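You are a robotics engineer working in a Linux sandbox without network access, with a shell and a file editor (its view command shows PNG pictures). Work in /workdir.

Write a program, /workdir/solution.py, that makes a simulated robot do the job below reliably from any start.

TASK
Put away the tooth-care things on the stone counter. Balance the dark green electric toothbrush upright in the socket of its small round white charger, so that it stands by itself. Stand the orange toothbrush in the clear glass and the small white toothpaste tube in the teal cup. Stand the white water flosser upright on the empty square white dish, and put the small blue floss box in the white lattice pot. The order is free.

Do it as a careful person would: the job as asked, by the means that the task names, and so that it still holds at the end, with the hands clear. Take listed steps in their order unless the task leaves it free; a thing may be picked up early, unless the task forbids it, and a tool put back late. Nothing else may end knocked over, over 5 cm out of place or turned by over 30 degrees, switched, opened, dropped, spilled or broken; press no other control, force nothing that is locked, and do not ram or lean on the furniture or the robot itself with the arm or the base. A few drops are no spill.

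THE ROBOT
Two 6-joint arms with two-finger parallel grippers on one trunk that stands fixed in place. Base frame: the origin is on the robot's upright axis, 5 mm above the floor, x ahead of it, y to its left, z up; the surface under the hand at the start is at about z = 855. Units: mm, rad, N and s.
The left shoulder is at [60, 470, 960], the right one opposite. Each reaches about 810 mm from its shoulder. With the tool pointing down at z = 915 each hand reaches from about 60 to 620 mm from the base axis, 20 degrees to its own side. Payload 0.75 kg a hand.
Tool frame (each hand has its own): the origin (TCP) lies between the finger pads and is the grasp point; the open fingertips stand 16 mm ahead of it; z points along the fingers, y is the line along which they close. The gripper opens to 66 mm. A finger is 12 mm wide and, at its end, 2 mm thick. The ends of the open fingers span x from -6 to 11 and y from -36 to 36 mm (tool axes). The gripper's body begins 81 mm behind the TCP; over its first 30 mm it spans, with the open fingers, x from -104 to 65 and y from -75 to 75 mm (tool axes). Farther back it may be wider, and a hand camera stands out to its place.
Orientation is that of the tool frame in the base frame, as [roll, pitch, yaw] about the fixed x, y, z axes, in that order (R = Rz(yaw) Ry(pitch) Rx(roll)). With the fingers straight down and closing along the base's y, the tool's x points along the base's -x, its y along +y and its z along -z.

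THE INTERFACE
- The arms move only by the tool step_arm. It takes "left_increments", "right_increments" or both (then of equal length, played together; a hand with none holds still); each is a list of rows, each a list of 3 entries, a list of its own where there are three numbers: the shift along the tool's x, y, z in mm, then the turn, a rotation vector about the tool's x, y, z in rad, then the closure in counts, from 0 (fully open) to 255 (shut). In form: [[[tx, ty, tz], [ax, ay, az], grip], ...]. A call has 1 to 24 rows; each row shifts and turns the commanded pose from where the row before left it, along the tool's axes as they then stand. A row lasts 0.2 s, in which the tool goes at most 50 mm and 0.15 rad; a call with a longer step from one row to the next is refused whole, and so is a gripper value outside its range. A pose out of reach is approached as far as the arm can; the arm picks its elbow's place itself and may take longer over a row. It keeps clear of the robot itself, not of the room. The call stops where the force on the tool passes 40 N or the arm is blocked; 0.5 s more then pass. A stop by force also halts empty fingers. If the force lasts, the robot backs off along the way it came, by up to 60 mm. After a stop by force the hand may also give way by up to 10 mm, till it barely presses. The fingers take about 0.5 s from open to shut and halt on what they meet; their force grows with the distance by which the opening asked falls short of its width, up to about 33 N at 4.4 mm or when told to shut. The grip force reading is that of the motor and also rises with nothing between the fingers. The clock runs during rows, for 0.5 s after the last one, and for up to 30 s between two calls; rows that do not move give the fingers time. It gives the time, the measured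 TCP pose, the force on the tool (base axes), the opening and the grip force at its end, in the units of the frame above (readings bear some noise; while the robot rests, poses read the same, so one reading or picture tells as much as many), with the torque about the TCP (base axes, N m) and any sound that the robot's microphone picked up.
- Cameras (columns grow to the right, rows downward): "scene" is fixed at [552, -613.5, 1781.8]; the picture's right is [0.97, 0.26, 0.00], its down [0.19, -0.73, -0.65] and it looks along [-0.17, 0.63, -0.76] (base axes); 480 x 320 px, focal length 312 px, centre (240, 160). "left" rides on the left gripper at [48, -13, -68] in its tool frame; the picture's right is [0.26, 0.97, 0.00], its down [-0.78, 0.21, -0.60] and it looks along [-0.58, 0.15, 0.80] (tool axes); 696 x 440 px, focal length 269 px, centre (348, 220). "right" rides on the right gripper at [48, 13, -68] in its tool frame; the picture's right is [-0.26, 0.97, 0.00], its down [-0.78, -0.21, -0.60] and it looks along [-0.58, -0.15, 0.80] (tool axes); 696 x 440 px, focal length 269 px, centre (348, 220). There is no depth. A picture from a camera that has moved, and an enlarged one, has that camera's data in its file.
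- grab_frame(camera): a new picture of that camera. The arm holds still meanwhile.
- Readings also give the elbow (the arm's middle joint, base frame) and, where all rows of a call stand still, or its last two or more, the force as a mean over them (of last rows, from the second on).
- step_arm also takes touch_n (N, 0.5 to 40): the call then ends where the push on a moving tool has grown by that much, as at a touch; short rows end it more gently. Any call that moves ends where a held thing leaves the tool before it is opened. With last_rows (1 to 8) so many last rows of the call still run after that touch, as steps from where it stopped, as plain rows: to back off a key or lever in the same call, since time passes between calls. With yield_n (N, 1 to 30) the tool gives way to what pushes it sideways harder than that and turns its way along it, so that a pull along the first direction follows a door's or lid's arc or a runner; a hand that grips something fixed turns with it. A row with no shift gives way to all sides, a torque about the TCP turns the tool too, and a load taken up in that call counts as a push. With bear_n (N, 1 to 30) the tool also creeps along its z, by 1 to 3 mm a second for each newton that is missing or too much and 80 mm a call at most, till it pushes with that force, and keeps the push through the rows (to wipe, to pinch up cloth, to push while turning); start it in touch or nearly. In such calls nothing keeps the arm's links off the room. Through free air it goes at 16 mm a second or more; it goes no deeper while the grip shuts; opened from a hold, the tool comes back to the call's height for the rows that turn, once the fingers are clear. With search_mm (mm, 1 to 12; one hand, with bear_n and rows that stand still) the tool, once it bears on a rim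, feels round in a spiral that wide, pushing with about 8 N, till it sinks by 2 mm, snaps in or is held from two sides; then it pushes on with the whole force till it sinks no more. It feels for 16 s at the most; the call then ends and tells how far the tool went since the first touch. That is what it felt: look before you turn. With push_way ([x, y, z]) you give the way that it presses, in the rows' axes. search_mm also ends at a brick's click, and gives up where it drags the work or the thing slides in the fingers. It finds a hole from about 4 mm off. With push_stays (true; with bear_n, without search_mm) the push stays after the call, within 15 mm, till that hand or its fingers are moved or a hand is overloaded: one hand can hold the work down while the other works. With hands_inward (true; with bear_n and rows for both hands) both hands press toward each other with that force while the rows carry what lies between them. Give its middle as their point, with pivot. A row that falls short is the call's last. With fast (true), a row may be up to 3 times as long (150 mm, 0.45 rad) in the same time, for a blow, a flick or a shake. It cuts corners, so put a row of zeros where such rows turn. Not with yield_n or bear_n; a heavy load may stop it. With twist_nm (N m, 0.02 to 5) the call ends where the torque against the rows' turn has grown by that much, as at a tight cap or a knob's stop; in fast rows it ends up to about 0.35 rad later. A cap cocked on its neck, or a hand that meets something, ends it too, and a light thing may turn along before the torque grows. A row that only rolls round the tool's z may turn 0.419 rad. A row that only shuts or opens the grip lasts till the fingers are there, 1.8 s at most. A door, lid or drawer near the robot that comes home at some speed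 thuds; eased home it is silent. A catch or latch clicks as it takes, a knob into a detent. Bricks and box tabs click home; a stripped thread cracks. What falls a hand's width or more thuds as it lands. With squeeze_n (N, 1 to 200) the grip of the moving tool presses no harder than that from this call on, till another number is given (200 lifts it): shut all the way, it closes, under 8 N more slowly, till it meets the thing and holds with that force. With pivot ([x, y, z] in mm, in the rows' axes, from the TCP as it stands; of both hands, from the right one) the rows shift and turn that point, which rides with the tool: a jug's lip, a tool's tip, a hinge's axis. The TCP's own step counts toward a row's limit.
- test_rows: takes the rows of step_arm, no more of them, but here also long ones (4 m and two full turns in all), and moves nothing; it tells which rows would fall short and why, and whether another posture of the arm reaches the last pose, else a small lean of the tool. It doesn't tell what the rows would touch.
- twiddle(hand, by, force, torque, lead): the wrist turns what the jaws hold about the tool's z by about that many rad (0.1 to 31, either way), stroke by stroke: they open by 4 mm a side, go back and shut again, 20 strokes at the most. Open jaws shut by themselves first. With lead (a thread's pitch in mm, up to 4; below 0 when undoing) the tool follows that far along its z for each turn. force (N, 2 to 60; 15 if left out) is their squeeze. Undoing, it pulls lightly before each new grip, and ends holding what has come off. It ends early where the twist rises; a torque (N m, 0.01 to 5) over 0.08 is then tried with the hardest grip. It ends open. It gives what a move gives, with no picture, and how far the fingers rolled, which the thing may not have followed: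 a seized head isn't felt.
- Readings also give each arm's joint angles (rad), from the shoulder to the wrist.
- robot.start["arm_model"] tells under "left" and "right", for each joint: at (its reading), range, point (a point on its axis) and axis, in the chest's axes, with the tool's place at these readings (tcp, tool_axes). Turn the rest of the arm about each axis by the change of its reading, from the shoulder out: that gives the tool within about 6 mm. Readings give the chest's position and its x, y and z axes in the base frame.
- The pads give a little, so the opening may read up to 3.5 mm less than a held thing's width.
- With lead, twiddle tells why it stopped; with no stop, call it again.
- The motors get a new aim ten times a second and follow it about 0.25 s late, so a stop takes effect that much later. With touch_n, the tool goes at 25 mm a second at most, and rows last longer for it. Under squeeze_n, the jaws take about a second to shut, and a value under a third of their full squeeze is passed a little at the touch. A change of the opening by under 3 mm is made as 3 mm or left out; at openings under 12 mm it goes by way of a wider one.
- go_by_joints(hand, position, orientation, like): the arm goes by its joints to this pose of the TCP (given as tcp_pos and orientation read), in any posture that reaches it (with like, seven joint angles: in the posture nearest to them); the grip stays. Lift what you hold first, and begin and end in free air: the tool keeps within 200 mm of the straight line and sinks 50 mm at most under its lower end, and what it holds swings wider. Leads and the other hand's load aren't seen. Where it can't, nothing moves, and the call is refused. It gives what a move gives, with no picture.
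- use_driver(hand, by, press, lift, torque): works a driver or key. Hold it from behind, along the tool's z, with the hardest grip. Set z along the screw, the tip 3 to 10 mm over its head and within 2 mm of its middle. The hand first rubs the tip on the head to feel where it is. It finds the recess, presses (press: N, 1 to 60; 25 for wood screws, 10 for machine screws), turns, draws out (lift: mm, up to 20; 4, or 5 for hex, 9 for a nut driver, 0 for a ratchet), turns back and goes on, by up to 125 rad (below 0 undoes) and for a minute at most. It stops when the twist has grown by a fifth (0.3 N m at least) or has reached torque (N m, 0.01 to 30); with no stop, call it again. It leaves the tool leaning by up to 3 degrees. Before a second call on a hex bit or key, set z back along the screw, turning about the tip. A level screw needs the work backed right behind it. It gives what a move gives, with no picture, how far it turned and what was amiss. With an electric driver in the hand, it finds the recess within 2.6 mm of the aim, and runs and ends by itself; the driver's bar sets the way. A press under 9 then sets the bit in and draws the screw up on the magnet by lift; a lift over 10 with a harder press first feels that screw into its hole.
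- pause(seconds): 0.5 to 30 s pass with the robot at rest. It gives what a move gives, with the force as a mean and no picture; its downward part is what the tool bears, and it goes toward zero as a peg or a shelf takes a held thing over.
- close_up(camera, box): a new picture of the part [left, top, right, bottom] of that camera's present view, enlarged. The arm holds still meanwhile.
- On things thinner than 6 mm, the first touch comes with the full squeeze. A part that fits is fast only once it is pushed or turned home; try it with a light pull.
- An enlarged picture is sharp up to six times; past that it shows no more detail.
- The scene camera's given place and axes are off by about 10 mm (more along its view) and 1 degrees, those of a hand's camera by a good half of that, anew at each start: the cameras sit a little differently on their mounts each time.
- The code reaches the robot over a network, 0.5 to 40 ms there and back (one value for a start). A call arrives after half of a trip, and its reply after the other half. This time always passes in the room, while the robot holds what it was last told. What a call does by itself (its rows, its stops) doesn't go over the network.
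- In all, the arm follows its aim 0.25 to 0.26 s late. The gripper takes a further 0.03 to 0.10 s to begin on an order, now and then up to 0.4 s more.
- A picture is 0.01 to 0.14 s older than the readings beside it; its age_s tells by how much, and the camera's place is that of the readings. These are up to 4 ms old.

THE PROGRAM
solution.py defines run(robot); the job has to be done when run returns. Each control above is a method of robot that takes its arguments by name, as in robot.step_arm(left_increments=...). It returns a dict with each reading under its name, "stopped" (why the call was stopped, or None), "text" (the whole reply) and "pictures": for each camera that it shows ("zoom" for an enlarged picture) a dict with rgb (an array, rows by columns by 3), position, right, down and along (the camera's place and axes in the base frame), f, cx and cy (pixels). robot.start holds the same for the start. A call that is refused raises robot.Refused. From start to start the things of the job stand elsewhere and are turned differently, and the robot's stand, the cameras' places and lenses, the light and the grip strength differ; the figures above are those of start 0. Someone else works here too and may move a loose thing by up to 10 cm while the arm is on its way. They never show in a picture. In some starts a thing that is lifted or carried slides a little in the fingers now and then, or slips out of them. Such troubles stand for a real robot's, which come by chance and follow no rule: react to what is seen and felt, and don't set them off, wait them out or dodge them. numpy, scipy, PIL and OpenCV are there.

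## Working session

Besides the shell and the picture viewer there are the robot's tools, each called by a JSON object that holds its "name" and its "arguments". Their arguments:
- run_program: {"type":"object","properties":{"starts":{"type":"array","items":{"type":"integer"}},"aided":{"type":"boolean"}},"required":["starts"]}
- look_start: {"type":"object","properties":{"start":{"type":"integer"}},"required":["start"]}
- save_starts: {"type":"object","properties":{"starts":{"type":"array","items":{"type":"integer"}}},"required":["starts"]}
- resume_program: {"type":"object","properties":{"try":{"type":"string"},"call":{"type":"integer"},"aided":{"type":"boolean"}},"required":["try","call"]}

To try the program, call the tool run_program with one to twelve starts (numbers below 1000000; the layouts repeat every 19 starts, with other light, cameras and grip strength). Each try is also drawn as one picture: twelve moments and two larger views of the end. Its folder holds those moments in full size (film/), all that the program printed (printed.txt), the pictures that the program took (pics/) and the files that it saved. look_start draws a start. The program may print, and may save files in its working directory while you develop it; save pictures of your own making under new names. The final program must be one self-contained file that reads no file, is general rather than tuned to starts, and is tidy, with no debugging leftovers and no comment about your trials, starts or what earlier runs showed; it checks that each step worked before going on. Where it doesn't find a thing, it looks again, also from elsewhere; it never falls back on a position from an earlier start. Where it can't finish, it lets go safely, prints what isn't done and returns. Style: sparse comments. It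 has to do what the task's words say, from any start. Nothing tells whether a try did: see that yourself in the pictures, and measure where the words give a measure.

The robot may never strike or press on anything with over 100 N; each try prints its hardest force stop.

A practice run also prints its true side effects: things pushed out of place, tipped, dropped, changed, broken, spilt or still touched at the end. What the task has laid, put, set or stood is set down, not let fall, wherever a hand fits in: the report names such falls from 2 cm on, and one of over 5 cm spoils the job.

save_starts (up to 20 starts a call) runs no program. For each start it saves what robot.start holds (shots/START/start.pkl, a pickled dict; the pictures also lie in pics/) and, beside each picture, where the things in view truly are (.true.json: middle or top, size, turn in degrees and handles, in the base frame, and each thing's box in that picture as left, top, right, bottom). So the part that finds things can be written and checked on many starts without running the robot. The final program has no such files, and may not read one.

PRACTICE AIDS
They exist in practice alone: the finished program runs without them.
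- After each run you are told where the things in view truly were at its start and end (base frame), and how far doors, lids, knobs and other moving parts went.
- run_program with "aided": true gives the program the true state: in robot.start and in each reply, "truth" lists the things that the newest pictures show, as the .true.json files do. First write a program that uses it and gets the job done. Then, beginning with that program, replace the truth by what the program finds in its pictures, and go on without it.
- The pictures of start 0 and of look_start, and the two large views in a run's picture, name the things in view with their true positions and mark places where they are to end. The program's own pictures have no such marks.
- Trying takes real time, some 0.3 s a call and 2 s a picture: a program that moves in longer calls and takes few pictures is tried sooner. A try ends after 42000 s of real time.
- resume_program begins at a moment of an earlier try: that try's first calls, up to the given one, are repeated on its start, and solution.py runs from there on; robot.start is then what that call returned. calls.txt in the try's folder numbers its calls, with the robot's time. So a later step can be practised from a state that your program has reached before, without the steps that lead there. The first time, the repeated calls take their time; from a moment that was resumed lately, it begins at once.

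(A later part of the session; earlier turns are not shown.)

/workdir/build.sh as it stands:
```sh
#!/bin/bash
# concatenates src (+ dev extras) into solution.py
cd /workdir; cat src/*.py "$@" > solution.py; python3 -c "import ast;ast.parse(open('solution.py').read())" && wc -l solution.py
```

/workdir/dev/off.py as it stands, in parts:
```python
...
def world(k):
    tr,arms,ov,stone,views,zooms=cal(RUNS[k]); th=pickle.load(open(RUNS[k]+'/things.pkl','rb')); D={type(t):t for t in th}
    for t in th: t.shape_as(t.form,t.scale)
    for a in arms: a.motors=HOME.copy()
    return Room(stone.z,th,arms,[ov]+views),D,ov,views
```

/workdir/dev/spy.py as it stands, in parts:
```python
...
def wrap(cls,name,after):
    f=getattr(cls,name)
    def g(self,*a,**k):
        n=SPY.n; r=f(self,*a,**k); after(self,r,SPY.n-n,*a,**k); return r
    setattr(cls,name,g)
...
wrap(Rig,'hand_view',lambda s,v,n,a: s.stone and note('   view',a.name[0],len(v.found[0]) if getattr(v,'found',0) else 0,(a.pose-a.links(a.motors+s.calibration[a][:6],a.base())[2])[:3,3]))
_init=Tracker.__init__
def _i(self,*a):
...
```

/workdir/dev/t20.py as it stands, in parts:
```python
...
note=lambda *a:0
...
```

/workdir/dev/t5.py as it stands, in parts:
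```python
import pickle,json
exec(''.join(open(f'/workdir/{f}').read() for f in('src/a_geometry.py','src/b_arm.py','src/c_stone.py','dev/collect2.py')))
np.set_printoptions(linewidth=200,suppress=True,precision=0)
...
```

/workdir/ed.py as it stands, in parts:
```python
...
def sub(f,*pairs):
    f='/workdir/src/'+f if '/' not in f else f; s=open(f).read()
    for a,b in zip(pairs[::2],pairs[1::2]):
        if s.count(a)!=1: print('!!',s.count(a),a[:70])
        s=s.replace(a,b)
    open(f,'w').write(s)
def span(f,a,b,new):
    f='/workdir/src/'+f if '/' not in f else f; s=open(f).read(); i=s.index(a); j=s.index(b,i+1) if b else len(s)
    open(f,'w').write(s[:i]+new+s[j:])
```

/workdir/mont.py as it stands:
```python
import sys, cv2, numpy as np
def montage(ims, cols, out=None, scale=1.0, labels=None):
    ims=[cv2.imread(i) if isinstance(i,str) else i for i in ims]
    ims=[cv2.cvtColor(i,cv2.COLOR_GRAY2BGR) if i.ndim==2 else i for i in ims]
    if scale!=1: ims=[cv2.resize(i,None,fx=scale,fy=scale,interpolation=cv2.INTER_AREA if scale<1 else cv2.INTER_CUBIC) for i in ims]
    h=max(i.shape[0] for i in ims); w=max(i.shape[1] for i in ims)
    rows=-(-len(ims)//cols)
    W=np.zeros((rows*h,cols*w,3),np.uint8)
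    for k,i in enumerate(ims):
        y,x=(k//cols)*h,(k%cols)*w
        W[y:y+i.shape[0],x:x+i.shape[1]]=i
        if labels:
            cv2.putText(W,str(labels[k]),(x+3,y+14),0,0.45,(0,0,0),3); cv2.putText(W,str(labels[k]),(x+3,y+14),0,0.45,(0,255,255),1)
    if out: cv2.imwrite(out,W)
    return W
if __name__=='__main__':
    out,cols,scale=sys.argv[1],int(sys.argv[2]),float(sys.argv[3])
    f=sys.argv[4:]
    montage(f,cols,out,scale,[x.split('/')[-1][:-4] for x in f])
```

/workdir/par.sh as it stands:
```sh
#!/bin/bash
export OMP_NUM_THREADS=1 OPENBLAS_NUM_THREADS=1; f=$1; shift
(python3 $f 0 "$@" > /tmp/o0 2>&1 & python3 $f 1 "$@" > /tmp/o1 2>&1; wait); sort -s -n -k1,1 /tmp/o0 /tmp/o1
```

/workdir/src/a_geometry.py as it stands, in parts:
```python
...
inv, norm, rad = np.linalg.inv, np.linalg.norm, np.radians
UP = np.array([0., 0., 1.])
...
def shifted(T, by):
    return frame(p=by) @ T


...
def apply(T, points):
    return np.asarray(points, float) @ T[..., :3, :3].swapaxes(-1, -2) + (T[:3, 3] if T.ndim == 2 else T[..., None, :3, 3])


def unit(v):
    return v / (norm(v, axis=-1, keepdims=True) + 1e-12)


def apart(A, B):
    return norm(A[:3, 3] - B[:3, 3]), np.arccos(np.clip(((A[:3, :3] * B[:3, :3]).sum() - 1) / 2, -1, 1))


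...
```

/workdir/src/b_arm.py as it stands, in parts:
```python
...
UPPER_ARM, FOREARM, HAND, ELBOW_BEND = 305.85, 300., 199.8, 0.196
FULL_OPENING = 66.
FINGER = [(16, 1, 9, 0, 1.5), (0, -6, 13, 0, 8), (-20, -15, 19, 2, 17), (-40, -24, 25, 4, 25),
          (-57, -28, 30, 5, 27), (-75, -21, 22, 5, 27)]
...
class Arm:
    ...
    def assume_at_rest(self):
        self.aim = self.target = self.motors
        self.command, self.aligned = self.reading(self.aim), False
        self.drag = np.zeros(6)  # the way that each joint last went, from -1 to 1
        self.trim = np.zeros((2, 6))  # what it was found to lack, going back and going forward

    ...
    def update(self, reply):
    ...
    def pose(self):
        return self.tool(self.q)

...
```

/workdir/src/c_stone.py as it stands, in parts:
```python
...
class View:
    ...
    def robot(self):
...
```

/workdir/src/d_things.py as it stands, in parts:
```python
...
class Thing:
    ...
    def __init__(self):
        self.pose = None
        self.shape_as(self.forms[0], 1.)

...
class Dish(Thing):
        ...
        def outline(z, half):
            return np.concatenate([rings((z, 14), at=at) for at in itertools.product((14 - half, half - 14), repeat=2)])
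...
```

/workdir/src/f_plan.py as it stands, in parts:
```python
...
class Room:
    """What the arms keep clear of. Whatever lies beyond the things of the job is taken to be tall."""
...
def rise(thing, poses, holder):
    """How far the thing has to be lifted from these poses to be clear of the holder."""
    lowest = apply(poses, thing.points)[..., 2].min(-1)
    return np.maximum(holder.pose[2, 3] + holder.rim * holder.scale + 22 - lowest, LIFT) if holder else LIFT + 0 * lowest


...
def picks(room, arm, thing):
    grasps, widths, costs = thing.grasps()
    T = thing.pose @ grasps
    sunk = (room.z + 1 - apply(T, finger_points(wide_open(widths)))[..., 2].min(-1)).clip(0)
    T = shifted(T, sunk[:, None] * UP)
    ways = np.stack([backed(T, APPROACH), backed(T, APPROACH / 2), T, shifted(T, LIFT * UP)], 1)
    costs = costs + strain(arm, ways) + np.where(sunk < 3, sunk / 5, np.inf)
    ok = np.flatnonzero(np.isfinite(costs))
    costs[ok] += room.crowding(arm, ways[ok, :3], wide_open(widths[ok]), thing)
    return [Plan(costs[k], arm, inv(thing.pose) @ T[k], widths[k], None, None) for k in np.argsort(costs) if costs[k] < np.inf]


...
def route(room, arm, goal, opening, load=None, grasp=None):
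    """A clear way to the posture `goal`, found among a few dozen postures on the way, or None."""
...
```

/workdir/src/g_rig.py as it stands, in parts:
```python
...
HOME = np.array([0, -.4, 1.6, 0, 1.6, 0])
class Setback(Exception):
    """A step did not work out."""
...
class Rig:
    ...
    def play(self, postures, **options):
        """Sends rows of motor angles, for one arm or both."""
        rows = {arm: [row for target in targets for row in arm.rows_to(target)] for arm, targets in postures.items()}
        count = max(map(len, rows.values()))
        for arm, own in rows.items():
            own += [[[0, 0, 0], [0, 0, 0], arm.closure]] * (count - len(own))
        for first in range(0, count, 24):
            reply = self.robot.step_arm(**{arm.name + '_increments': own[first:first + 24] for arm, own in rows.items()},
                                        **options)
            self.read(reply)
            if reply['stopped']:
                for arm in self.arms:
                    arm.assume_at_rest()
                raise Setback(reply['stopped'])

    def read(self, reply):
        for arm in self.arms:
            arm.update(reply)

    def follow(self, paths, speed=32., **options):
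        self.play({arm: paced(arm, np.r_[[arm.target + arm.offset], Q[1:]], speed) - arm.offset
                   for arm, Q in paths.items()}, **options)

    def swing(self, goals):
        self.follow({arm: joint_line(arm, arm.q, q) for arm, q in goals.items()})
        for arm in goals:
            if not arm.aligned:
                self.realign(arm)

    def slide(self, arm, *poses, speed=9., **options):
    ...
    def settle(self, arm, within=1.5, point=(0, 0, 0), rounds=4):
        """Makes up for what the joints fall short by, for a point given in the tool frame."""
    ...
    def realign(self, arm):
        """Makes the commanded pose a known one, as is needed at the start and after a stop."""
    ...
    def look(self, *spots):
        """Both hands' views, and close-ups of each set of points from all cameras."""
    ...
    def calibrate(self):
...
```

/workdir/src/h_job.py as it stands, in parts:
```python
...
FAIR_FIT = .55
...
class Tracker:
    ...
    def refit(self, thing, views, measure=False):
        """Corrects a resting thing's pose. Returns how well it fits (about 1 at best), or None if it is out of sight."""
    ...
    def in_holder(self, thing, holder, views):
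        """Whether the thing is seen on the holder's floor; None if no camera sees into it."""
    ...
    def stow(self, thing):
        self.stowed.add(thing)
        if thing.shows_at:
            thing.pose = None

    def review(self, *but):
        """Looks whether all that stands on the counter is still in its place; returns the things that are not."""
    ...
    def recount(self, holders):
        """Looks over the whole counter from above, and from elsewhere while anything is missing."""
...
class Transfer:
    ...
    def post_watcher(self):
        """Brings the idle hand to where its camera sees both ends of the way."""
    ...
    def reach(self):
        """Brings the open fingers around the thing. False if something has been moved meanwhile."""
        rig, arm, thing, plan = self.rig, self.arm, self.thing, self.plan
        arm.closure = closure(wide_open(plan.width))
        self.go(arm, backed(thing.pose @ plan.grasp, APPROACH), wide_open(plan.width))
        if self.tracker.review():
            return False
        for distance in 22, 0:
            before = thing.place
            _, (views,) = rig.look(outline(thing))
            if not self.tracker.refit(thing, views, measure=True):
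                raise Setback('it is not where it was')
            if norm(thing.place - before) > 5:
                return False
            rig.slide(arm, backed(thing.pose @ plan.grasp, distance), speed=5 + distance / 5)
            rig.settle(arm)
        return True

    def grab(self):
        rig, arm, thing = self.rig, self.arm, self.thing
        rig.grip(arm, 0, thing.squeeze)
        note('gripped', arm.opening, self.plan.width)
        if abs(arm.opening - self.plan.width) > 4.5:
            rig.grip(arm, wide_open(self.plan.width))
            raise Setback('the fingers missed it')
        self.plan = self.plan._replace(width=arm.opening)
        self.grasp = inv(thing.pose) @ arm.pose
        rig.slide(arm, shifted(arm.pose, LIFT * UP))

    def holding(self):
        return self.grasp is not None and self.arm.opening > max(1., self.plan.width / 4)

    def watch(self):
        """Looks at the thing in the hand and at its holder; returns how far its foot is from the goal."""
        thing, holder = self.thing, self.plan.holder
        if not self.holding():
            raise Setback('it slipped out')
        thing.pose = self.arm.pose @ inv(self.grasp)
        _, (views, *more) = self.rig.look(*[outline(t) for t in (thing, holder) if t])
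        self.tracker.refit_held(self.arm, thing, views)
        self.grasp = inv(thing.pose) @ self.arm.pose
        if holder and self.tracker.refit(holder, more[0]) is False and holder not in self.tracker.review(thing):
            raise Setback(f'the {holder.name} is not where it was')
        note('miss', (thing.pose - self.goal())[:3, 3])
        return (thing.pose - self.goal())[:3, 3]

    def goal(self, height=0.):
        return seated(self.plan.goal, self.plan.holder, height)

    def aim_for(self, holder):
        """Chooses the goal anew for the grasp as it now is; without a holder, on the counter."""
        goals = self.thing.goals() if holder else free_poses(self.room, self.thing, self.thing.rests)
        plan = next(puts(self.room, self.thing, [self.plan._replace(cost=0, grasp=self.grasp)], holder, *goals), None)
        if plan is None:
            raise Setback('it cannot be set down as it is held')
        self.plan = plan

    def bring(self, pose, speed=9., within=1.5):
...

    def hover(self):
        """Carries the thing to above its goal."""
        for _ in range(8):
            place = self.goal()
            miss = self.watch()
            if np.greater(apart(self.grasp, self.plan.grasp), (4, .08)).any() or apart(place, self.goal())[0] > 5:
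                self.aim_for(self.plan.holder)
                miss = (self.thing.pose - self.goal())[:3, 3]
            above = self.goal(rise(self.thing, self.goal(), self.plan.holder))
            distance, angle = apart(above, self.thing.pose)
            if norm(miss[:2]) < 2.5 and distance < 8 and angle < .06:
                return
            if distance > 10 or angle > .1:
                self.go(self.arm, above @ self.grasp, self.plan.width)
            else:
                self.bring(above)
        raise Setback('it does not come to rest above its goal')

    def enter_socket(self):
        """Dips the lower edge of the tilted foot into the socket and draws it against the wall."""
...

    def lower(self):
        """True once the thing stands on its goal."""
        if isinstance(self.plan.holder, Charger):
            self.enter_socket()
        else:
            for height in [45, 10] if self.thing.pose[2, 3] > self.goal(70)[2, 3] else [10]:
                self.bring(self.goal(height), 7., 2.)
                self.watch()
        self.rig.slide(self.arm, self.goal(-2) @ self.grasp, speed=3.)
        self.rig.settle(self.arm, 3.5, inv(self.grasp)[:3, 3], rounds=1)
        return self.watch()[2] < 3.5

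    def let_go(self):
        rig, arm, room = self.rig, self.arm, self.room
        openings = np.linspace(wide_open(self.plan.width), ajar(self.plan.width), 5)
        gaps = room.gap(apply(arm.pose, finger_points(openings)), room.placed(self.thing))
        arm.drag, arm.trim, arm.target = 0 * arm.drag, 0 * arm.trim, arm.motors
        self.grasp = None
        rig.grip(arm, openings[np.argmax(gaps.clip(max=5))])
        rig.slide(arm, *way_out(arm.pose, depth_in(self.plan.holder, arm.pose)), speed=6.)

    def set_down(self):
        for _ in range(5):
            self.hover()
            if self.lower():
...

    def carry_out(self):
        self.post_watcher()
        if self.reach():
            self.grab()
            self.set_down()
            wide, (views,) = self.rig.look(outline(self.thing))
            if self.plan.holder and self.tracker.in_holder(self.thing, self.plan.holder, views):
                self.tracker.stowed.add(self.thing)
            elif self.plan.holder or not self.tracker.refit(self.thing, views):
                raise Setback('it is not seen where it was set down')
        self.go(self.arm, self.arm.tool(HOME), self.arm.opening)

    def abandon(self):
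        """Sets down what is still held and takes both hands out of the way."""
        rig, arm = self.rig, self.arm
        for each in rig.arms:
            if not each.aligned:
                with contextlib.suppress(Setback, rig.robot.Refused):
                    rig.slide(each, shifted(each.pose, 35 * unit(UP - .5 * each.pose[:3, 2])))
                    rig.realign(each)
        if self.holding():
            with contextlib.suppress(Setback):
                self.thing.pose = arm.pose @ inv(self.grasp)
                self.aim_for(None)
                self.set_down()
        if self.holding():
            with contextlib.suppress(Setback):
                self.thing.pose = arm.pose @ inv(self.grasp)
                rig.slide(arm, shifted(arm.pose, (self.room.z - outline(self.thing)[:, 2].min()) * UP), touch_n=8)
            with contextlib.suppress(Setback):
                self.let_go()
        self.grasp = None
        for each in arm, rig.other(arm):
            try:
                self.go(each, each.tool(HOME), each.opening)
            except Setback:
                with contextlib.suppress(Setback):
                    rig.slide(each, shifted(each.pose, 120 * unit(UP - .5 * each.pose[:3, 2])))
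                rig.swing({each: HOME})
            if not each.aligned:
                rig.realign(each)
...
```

```bash
cd /workdir && python3 - <<'E'
from ed import *
sub('h_job.py',"""            if not self.tracker.refit(thing, views, measure=True):
""","""            if (self.tracker.refit(thing, views, measure=True) or 0) < FAIR_FIT:
""","self.arm.opening > max(1., self.plan.width / 4)","self.arm.opening > max(SHUT, self.plan.width / 4)",
"if abs(arm.opening - self.plan.width) > 4.5:","if abs(arm.opening - self.plan.width) > 5 or arm.opening < SHUT:",
"""        if holder and self.tracker.refit(holder, more[0]) is False and holder not in self.tracker.review(thing):
            raise Setback(f'the {holder.name} is not where it was')
""","""        fit = self.tracker.refit(holder, more[0]) if holder else None
        if fit is not None and fit < .7 and holder not in self.tracker.review(thing) and fit < .4:
            raise Setback(f'the {holder.name} is not where it was')
""","""        for _ in range(8):
            place = self.goal()""","""        for tolerance in np.linspace(2, 5, 8):
            place = self.goal()""","if norm(miss[:2]) < 2.5 and distance < 8 and angle < .06:","if norm(miss[:2]) < tolerance and distance < 12 and angle < .03 * tolerance:","if distance > 10 or angle > .1:","if distance > 16 or angle > .12:")
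sub('b_arm.py',"FULL_OPENING = 66.\n","FULL_OPENING, SHUT = 66., 2.3\n")
span('h_job.py',"    def lower(self):","    def let_go(self):",'''    def lower(self):
        """True once the thing has come down to its goal."""
        holder = self.plan.holder
        if isinstance(holder, Charger):
            self.enter_socket()
        else:
            height = max(rise(self.thing, self.goal(), holder) - 70, 12)
            self.bring(self.goal(height), 7., 2.)
            if norm(self.watch() - height * UP) > 9:
                return False
        if holder and self.thing.shows_at:
            self.bring(self.goal(1), 5., 2.)
            return apart(self.arm.pose, self.goal() @ self.grasp)[0] < 7
        self.rig.slide(self.arm, self.goal(-2) @ self.grasp, speed=3.)
        for _ in range(3):
            self.rig.settle(self.arm, 3.5, inv(self.grasp)[:3, 3], rounds=1)
            short = self.watch()[2]
            if not 2.5 < short < 9:
                break
        return short < (9 if holder and holder.rim > 20 else 4)

''')
span('h_job.py',"    def carry_out(self):",None,'''    def carry_out(self):
        tracker, thing = self.tracker, self.thing
        self.post_watcher()
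        if self.reach():
            self.grab()
            self.set_down()
            holder = self.plan.holder
            _, (views,) = self.rig.look(np.r_[outline(thing), outline(holder or thing)])
            if holder and tracker.in_holder(thing, holder, views):
                tracker.stow(thing)
            elif holder or (tracker.refit(thing, views) or 0) < FAIR_FIT:
                raise Setback('it is not seen where it was set down')
        retire(self.rig, self.room, self.arm)

    def abandon(self):
        """Sets down what is still held: on a free spot, or else by touch where it is."""
        rig, arm = self.rig, self.arm
        if not arm.aligned:
            with contextlib.suppress(Setback):
                rig.slide(arm, shifted(arm.pose, 30 * UP))
                rig.realign(arm)
        if self.holding():
            with contextlib.suppress(Setback):
                self.thing.pose = arm.pose @ inv(self.grasp)
                self.aim_for(None)
                self.set_down()
        if self.holding():
            with contextlib.suppress(Setback):
                self.thing.pose = arm.pose @ inv(self.grasp)
                rig.slide(arm, shifted(arm.pose, (self.room.z - outline(self.thing)[:, 2].min()) * UP), touch_n=15)
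            with contextlib.suppress(Setback):
                self.let_go()


def retire(rig, room, arm):
    """Takes a hand out of the way."""
    for _ in range(3):
        with contextlib.suppress(Setback):
            way = route(room, arm, HOME, arm.opening)
            if way is not None:
                return rig.follow({arm: way})
            rig.slide(arm, shifted(arm.pose, 50 * unit(UP - .5 * arm.pose[:3, 2])))
    rig.swing({arm: HOME})


# ---------------------------------------------------------------- the job

def next_step(room, tasks):
    """The first thing that can be put away with ease, else the easiest, with its plan."""
    options = []
    for planner, easy in (direct_plan, 5), (detour, 0):
        for thing, holder in tasks:
            plan = planner(room, thing, holder)
            note('plan', thing.name, planner.__name__, plan and plan.arm.name, plan and plan.cost)
            if plan and plan.cost < easy:
                return thing, plan
            if plan:
                options.append((thing, plan))
    return min(options, key=lambda option: option[1].cost, default=None)


def put_away(rig, tracker, room, holders):
    attempts, counted = collections.Counter(), False
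    while True:
        step = next_step(room, [(thing, holder) for thing, holder in holders.items()
                                if thing not in tracker.stowed and attempts[thing] < 8
                                and thing.pose is not None and holder.pose is not None])
        if step is None and counted:
            return
        counted = False
        if step:
            thing, plan = step
            attempts[thing] += 1
            transfer, approach = Transfer(rig, tracker, room, thing, plan), thing.pose @ plan.grasp
            try:
                transfer.carry_out()
                continue
            except Setback as setback:
                print(f'{thing.name}: {setback}')
                note('SETBACK', thing.name, setback)
                thing.failed_grasps.append(approach)
                transfer.abandon()
        for arm in sorted(rig.arms, key=lambda arm: arm.pose[2, 3]):
            retire(rig, room, arm)
        tracker.recount(holders)
        counted = True


def run(robot):
    things = cup, electric, orange, box, flosser, pot, dish, tube, charger, glass = [
        kind() for kind in (Cup, ElectricBrush, OrangeBrush, FlossBox, Flosser, Pot, Dish, Tube, Charger, Glass)]
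    holders = {electric: charger, tube: cup, box: pot, orange: glass, flosser: dish}
    rig, tracker = Rig(robot), None
    try:
        views = rig.calibrate()
        tracker = Tracker(rig, things, views)
        put_away(rig, tracker, Room(rig.stone.z, things, rig.arms, views), holders)
    except Setback as setback:
        print(f'Stopped: {setback}')
    for thing, holder in holders.items():
        if not tracker or thing not in tracker.stowed:
            print(f'Not done: the {thing.name} is not seen in the {holder.name}.')
''')
sub('d_things.py',"        self.pose = None\n        self.shape_as","        self.pose, self.failed_grasps = None, []\n        self.shape_as")
sub('f_plan.py',"    ok = np.flatnonzero(np.isfinite(costs))\n    costs[ok] += room","""    for failed in thing.failed_grasps:
        costs += 2 * np.exp(-2 * ((T[:, :3, :3] - failed[:3, :3]) ** 2).sum((1, 2)))
    ok = np.flatnonzero(np.isfinite(costs))
    costs[ok] += room""")
span('g_rig.py',"            reply = self.robot.step_arm(","    def read(self",'''            batch = {arm.name + '_increments': own[first:first + 24] for arm, own in rows.items()}
            try:
                reply = self.robot.step_arm(**batch, **options)
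                self.read(reply)
            except self.robot.Refused as refusal:
                reply = {'stopped': f'the move was refused: {refusal}'}
            if reply['stopped']:
                for arm in self.arms:
                    arm.assume_at_rest()
                raise Setback(reply['stopped'])

''')
sub('dev/spy.py',"_init=Tracker.__init__","""HELD={}
def _ff(s,r,n,p,**k):
    with open('ff.txt','a') as f:
        for a in p:
            t=HELD.get(a); load=type(t.thing).__name__ if t and t.holding() else '-'
            low=apply(a.pose@inv(t.grasp),t.thing.points)[:,2].min()-s.stone.z if load!='-' else 999
            if a.aligned: print(SPY.n,a.name,load,'%.0f'%low,len(p[a]),*['%.5f'%x for x in np.r_[a.target,a.aim,a.motors,a.drag]],file=f)
wrap(Rig,'play',_ff)
wrap(Transfer,'__init__',lambda s,*a: HELD.update({s.arm:s}))
_init=Tracker.__init__""")
E
./par.sh dev/t20.py 2>&1 | sort
```

```text
                                                                   ~~~~~^^^^^^^^^^^^^^^^^^
                                                                   ~~~~~^^^^^^^^^^^^^^^^^^
                       ~~~~~~~~~^^^^^^^^^^^^
                       ~~~~~~~~~^^^^^^^^^^^^
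                  ^^^^^^^^^^^^^^^^^^^
                  ^^^^^^^^^^^^^^^^^^^
    for failed in thing.failed_grasps:
    for failed in thing.failed_grasps:
    plan = planner(room, thing, holder)
    plan = planner(room, thing, holder)
    return next(puts(room, thing, [p for arm in room.arms for p in picks(room, arm, thing)], holder, *thing.goals()), None)
    return next(puts(room, thing, [p for arm in room.arms for p in picks(room, arm, thing)], holder, *thing.goals()), None)
    t0=time.time(); st=next_step(room,tasks)
    t0=time.time(); st=next_step(room,tasks)
  File "/workdir/dev/t20.py", line 8, in <module>
  File "/workdir/dev/t20.py", line 8, in <module>
  File "/workdir/src/f_plan.py", line 144, in picks
  File "/workdir/src/f_plan.py", line 144, in picks
  File "/workdir/src/f_plan.py", line 193, in direct_plan
  File "/workdir/src/f_plan.py", line 193, in direct_plan
  File "/workdir/src/h_job.py", line 401, in next_step
  File "/workdir/src/h_job.py", line 401, in next_step
AttributeError: 'ElectricBrush' object has no attribute 'failed_grasps'
AttributeError: 'ElectricBrush' object has no attribute 'failed_grasps'
Traceback (most recent call last):
Traceback (most recent call last):
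```

```bash
cd /workdir && sed -i 's/for t in th: t.shape_as(t.form,t.scale)/for t in th: t.shape_as(t.form,t.scale); t.failed_grasps=[]/' dev/off.py && ./par.sh dev/t20.py 2>&1 | sort; ./build.sh dev/spy.py
```

```text
19  |El l0.2 |Tu l2.5 |Fl l1.1 z50 |Or l1.4 |Fl r0.8
20  |El l3.5 |Tu l2.0 |Fl l0.8 z52 |Or l1.0 |Fl r0.2
21  |El r0.5 |Tu l2.2 |Fl l2.0 z47 |Or l1.1 |Fl r0.7
22  |El r0.3 |Tu l4.6(5,59,u)(-45,59,u) z7 |Fl l2.8 z53 |Or r1.7 |Fl r0.7
23  |El l1.1 |Tu l1.9 |Fl l0.9 z47 |Or l2.4 |Fl r0.3
24  |El r0.3 |Fl l2.0 z49 |Or r0.6 |Fl r0.2 |Tu l5.8(-108,60,u)(-45,59,u) z7 10s
25  |El l1.1 |Tu l1.6 |Fl l2.3 z51 |Or l1.0 |Fl r1.0
26  |El l0.2 |Tu l2.0 |Fl l0.7 z51 |Or l0.6 |Fl r1.2
27  |El l2.9 |Tu l1.8 |Fl l0.1 z48 |Or l1.1 |Fl r3.1
28  |El r0.3 |Tu l3.5 |Fl l0.1 z51 |Fl r0.7 |Or->free r5.9(-96,82,o)(-120,80,o) 30s |Or r1.2
29  |El r0.3 |Fl l3.5 z55 |Or r3.2 |Fl r0.2 |Tu r7.0(116,54,u)(45,54,u) z7 8s
30  |El l0.2 |Tu l1.9 |Fl l3.4 z56 |Or l1.2 |Fl r0.8
31  |El r0.3 |Fl l2.1 z51 |Fl r0.8 |Or->free r6.6(-40,78,o)(-48,81,o) 34s |Or r0.7 |Tu l9.5(-80,44,u)(-45,45,u) z14
32  |El r0.3 |Tu l3.7 |Fl l-0.0 z49 |Fl r1.2 |Or->free r5.5(2,81,u)(30,88,u) 33s |Or r0.3
33  |El l0.9 |Tu l1.7 |Fl l2.5 z52 |Or l1.2 |Fl l0.2
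34  |El l0.9 |Tu l0.6 |Fl l3.9 z55 |Or l2.8 |Fl l0.2
35  |El l2.2 |Tu l0.6 |Fl l1.2 z49 |Or l1.9 |Fl l0.1
36  |El l2.5 |Tu l1.7 |Fl l1.5 z51 |Or l1.2 |Fl r0.7
37  |El l1.3 |Tu l0.6 |Fl l3.0 z53 |Or l1.8 |Fl r0.8
2003 solution.py
```

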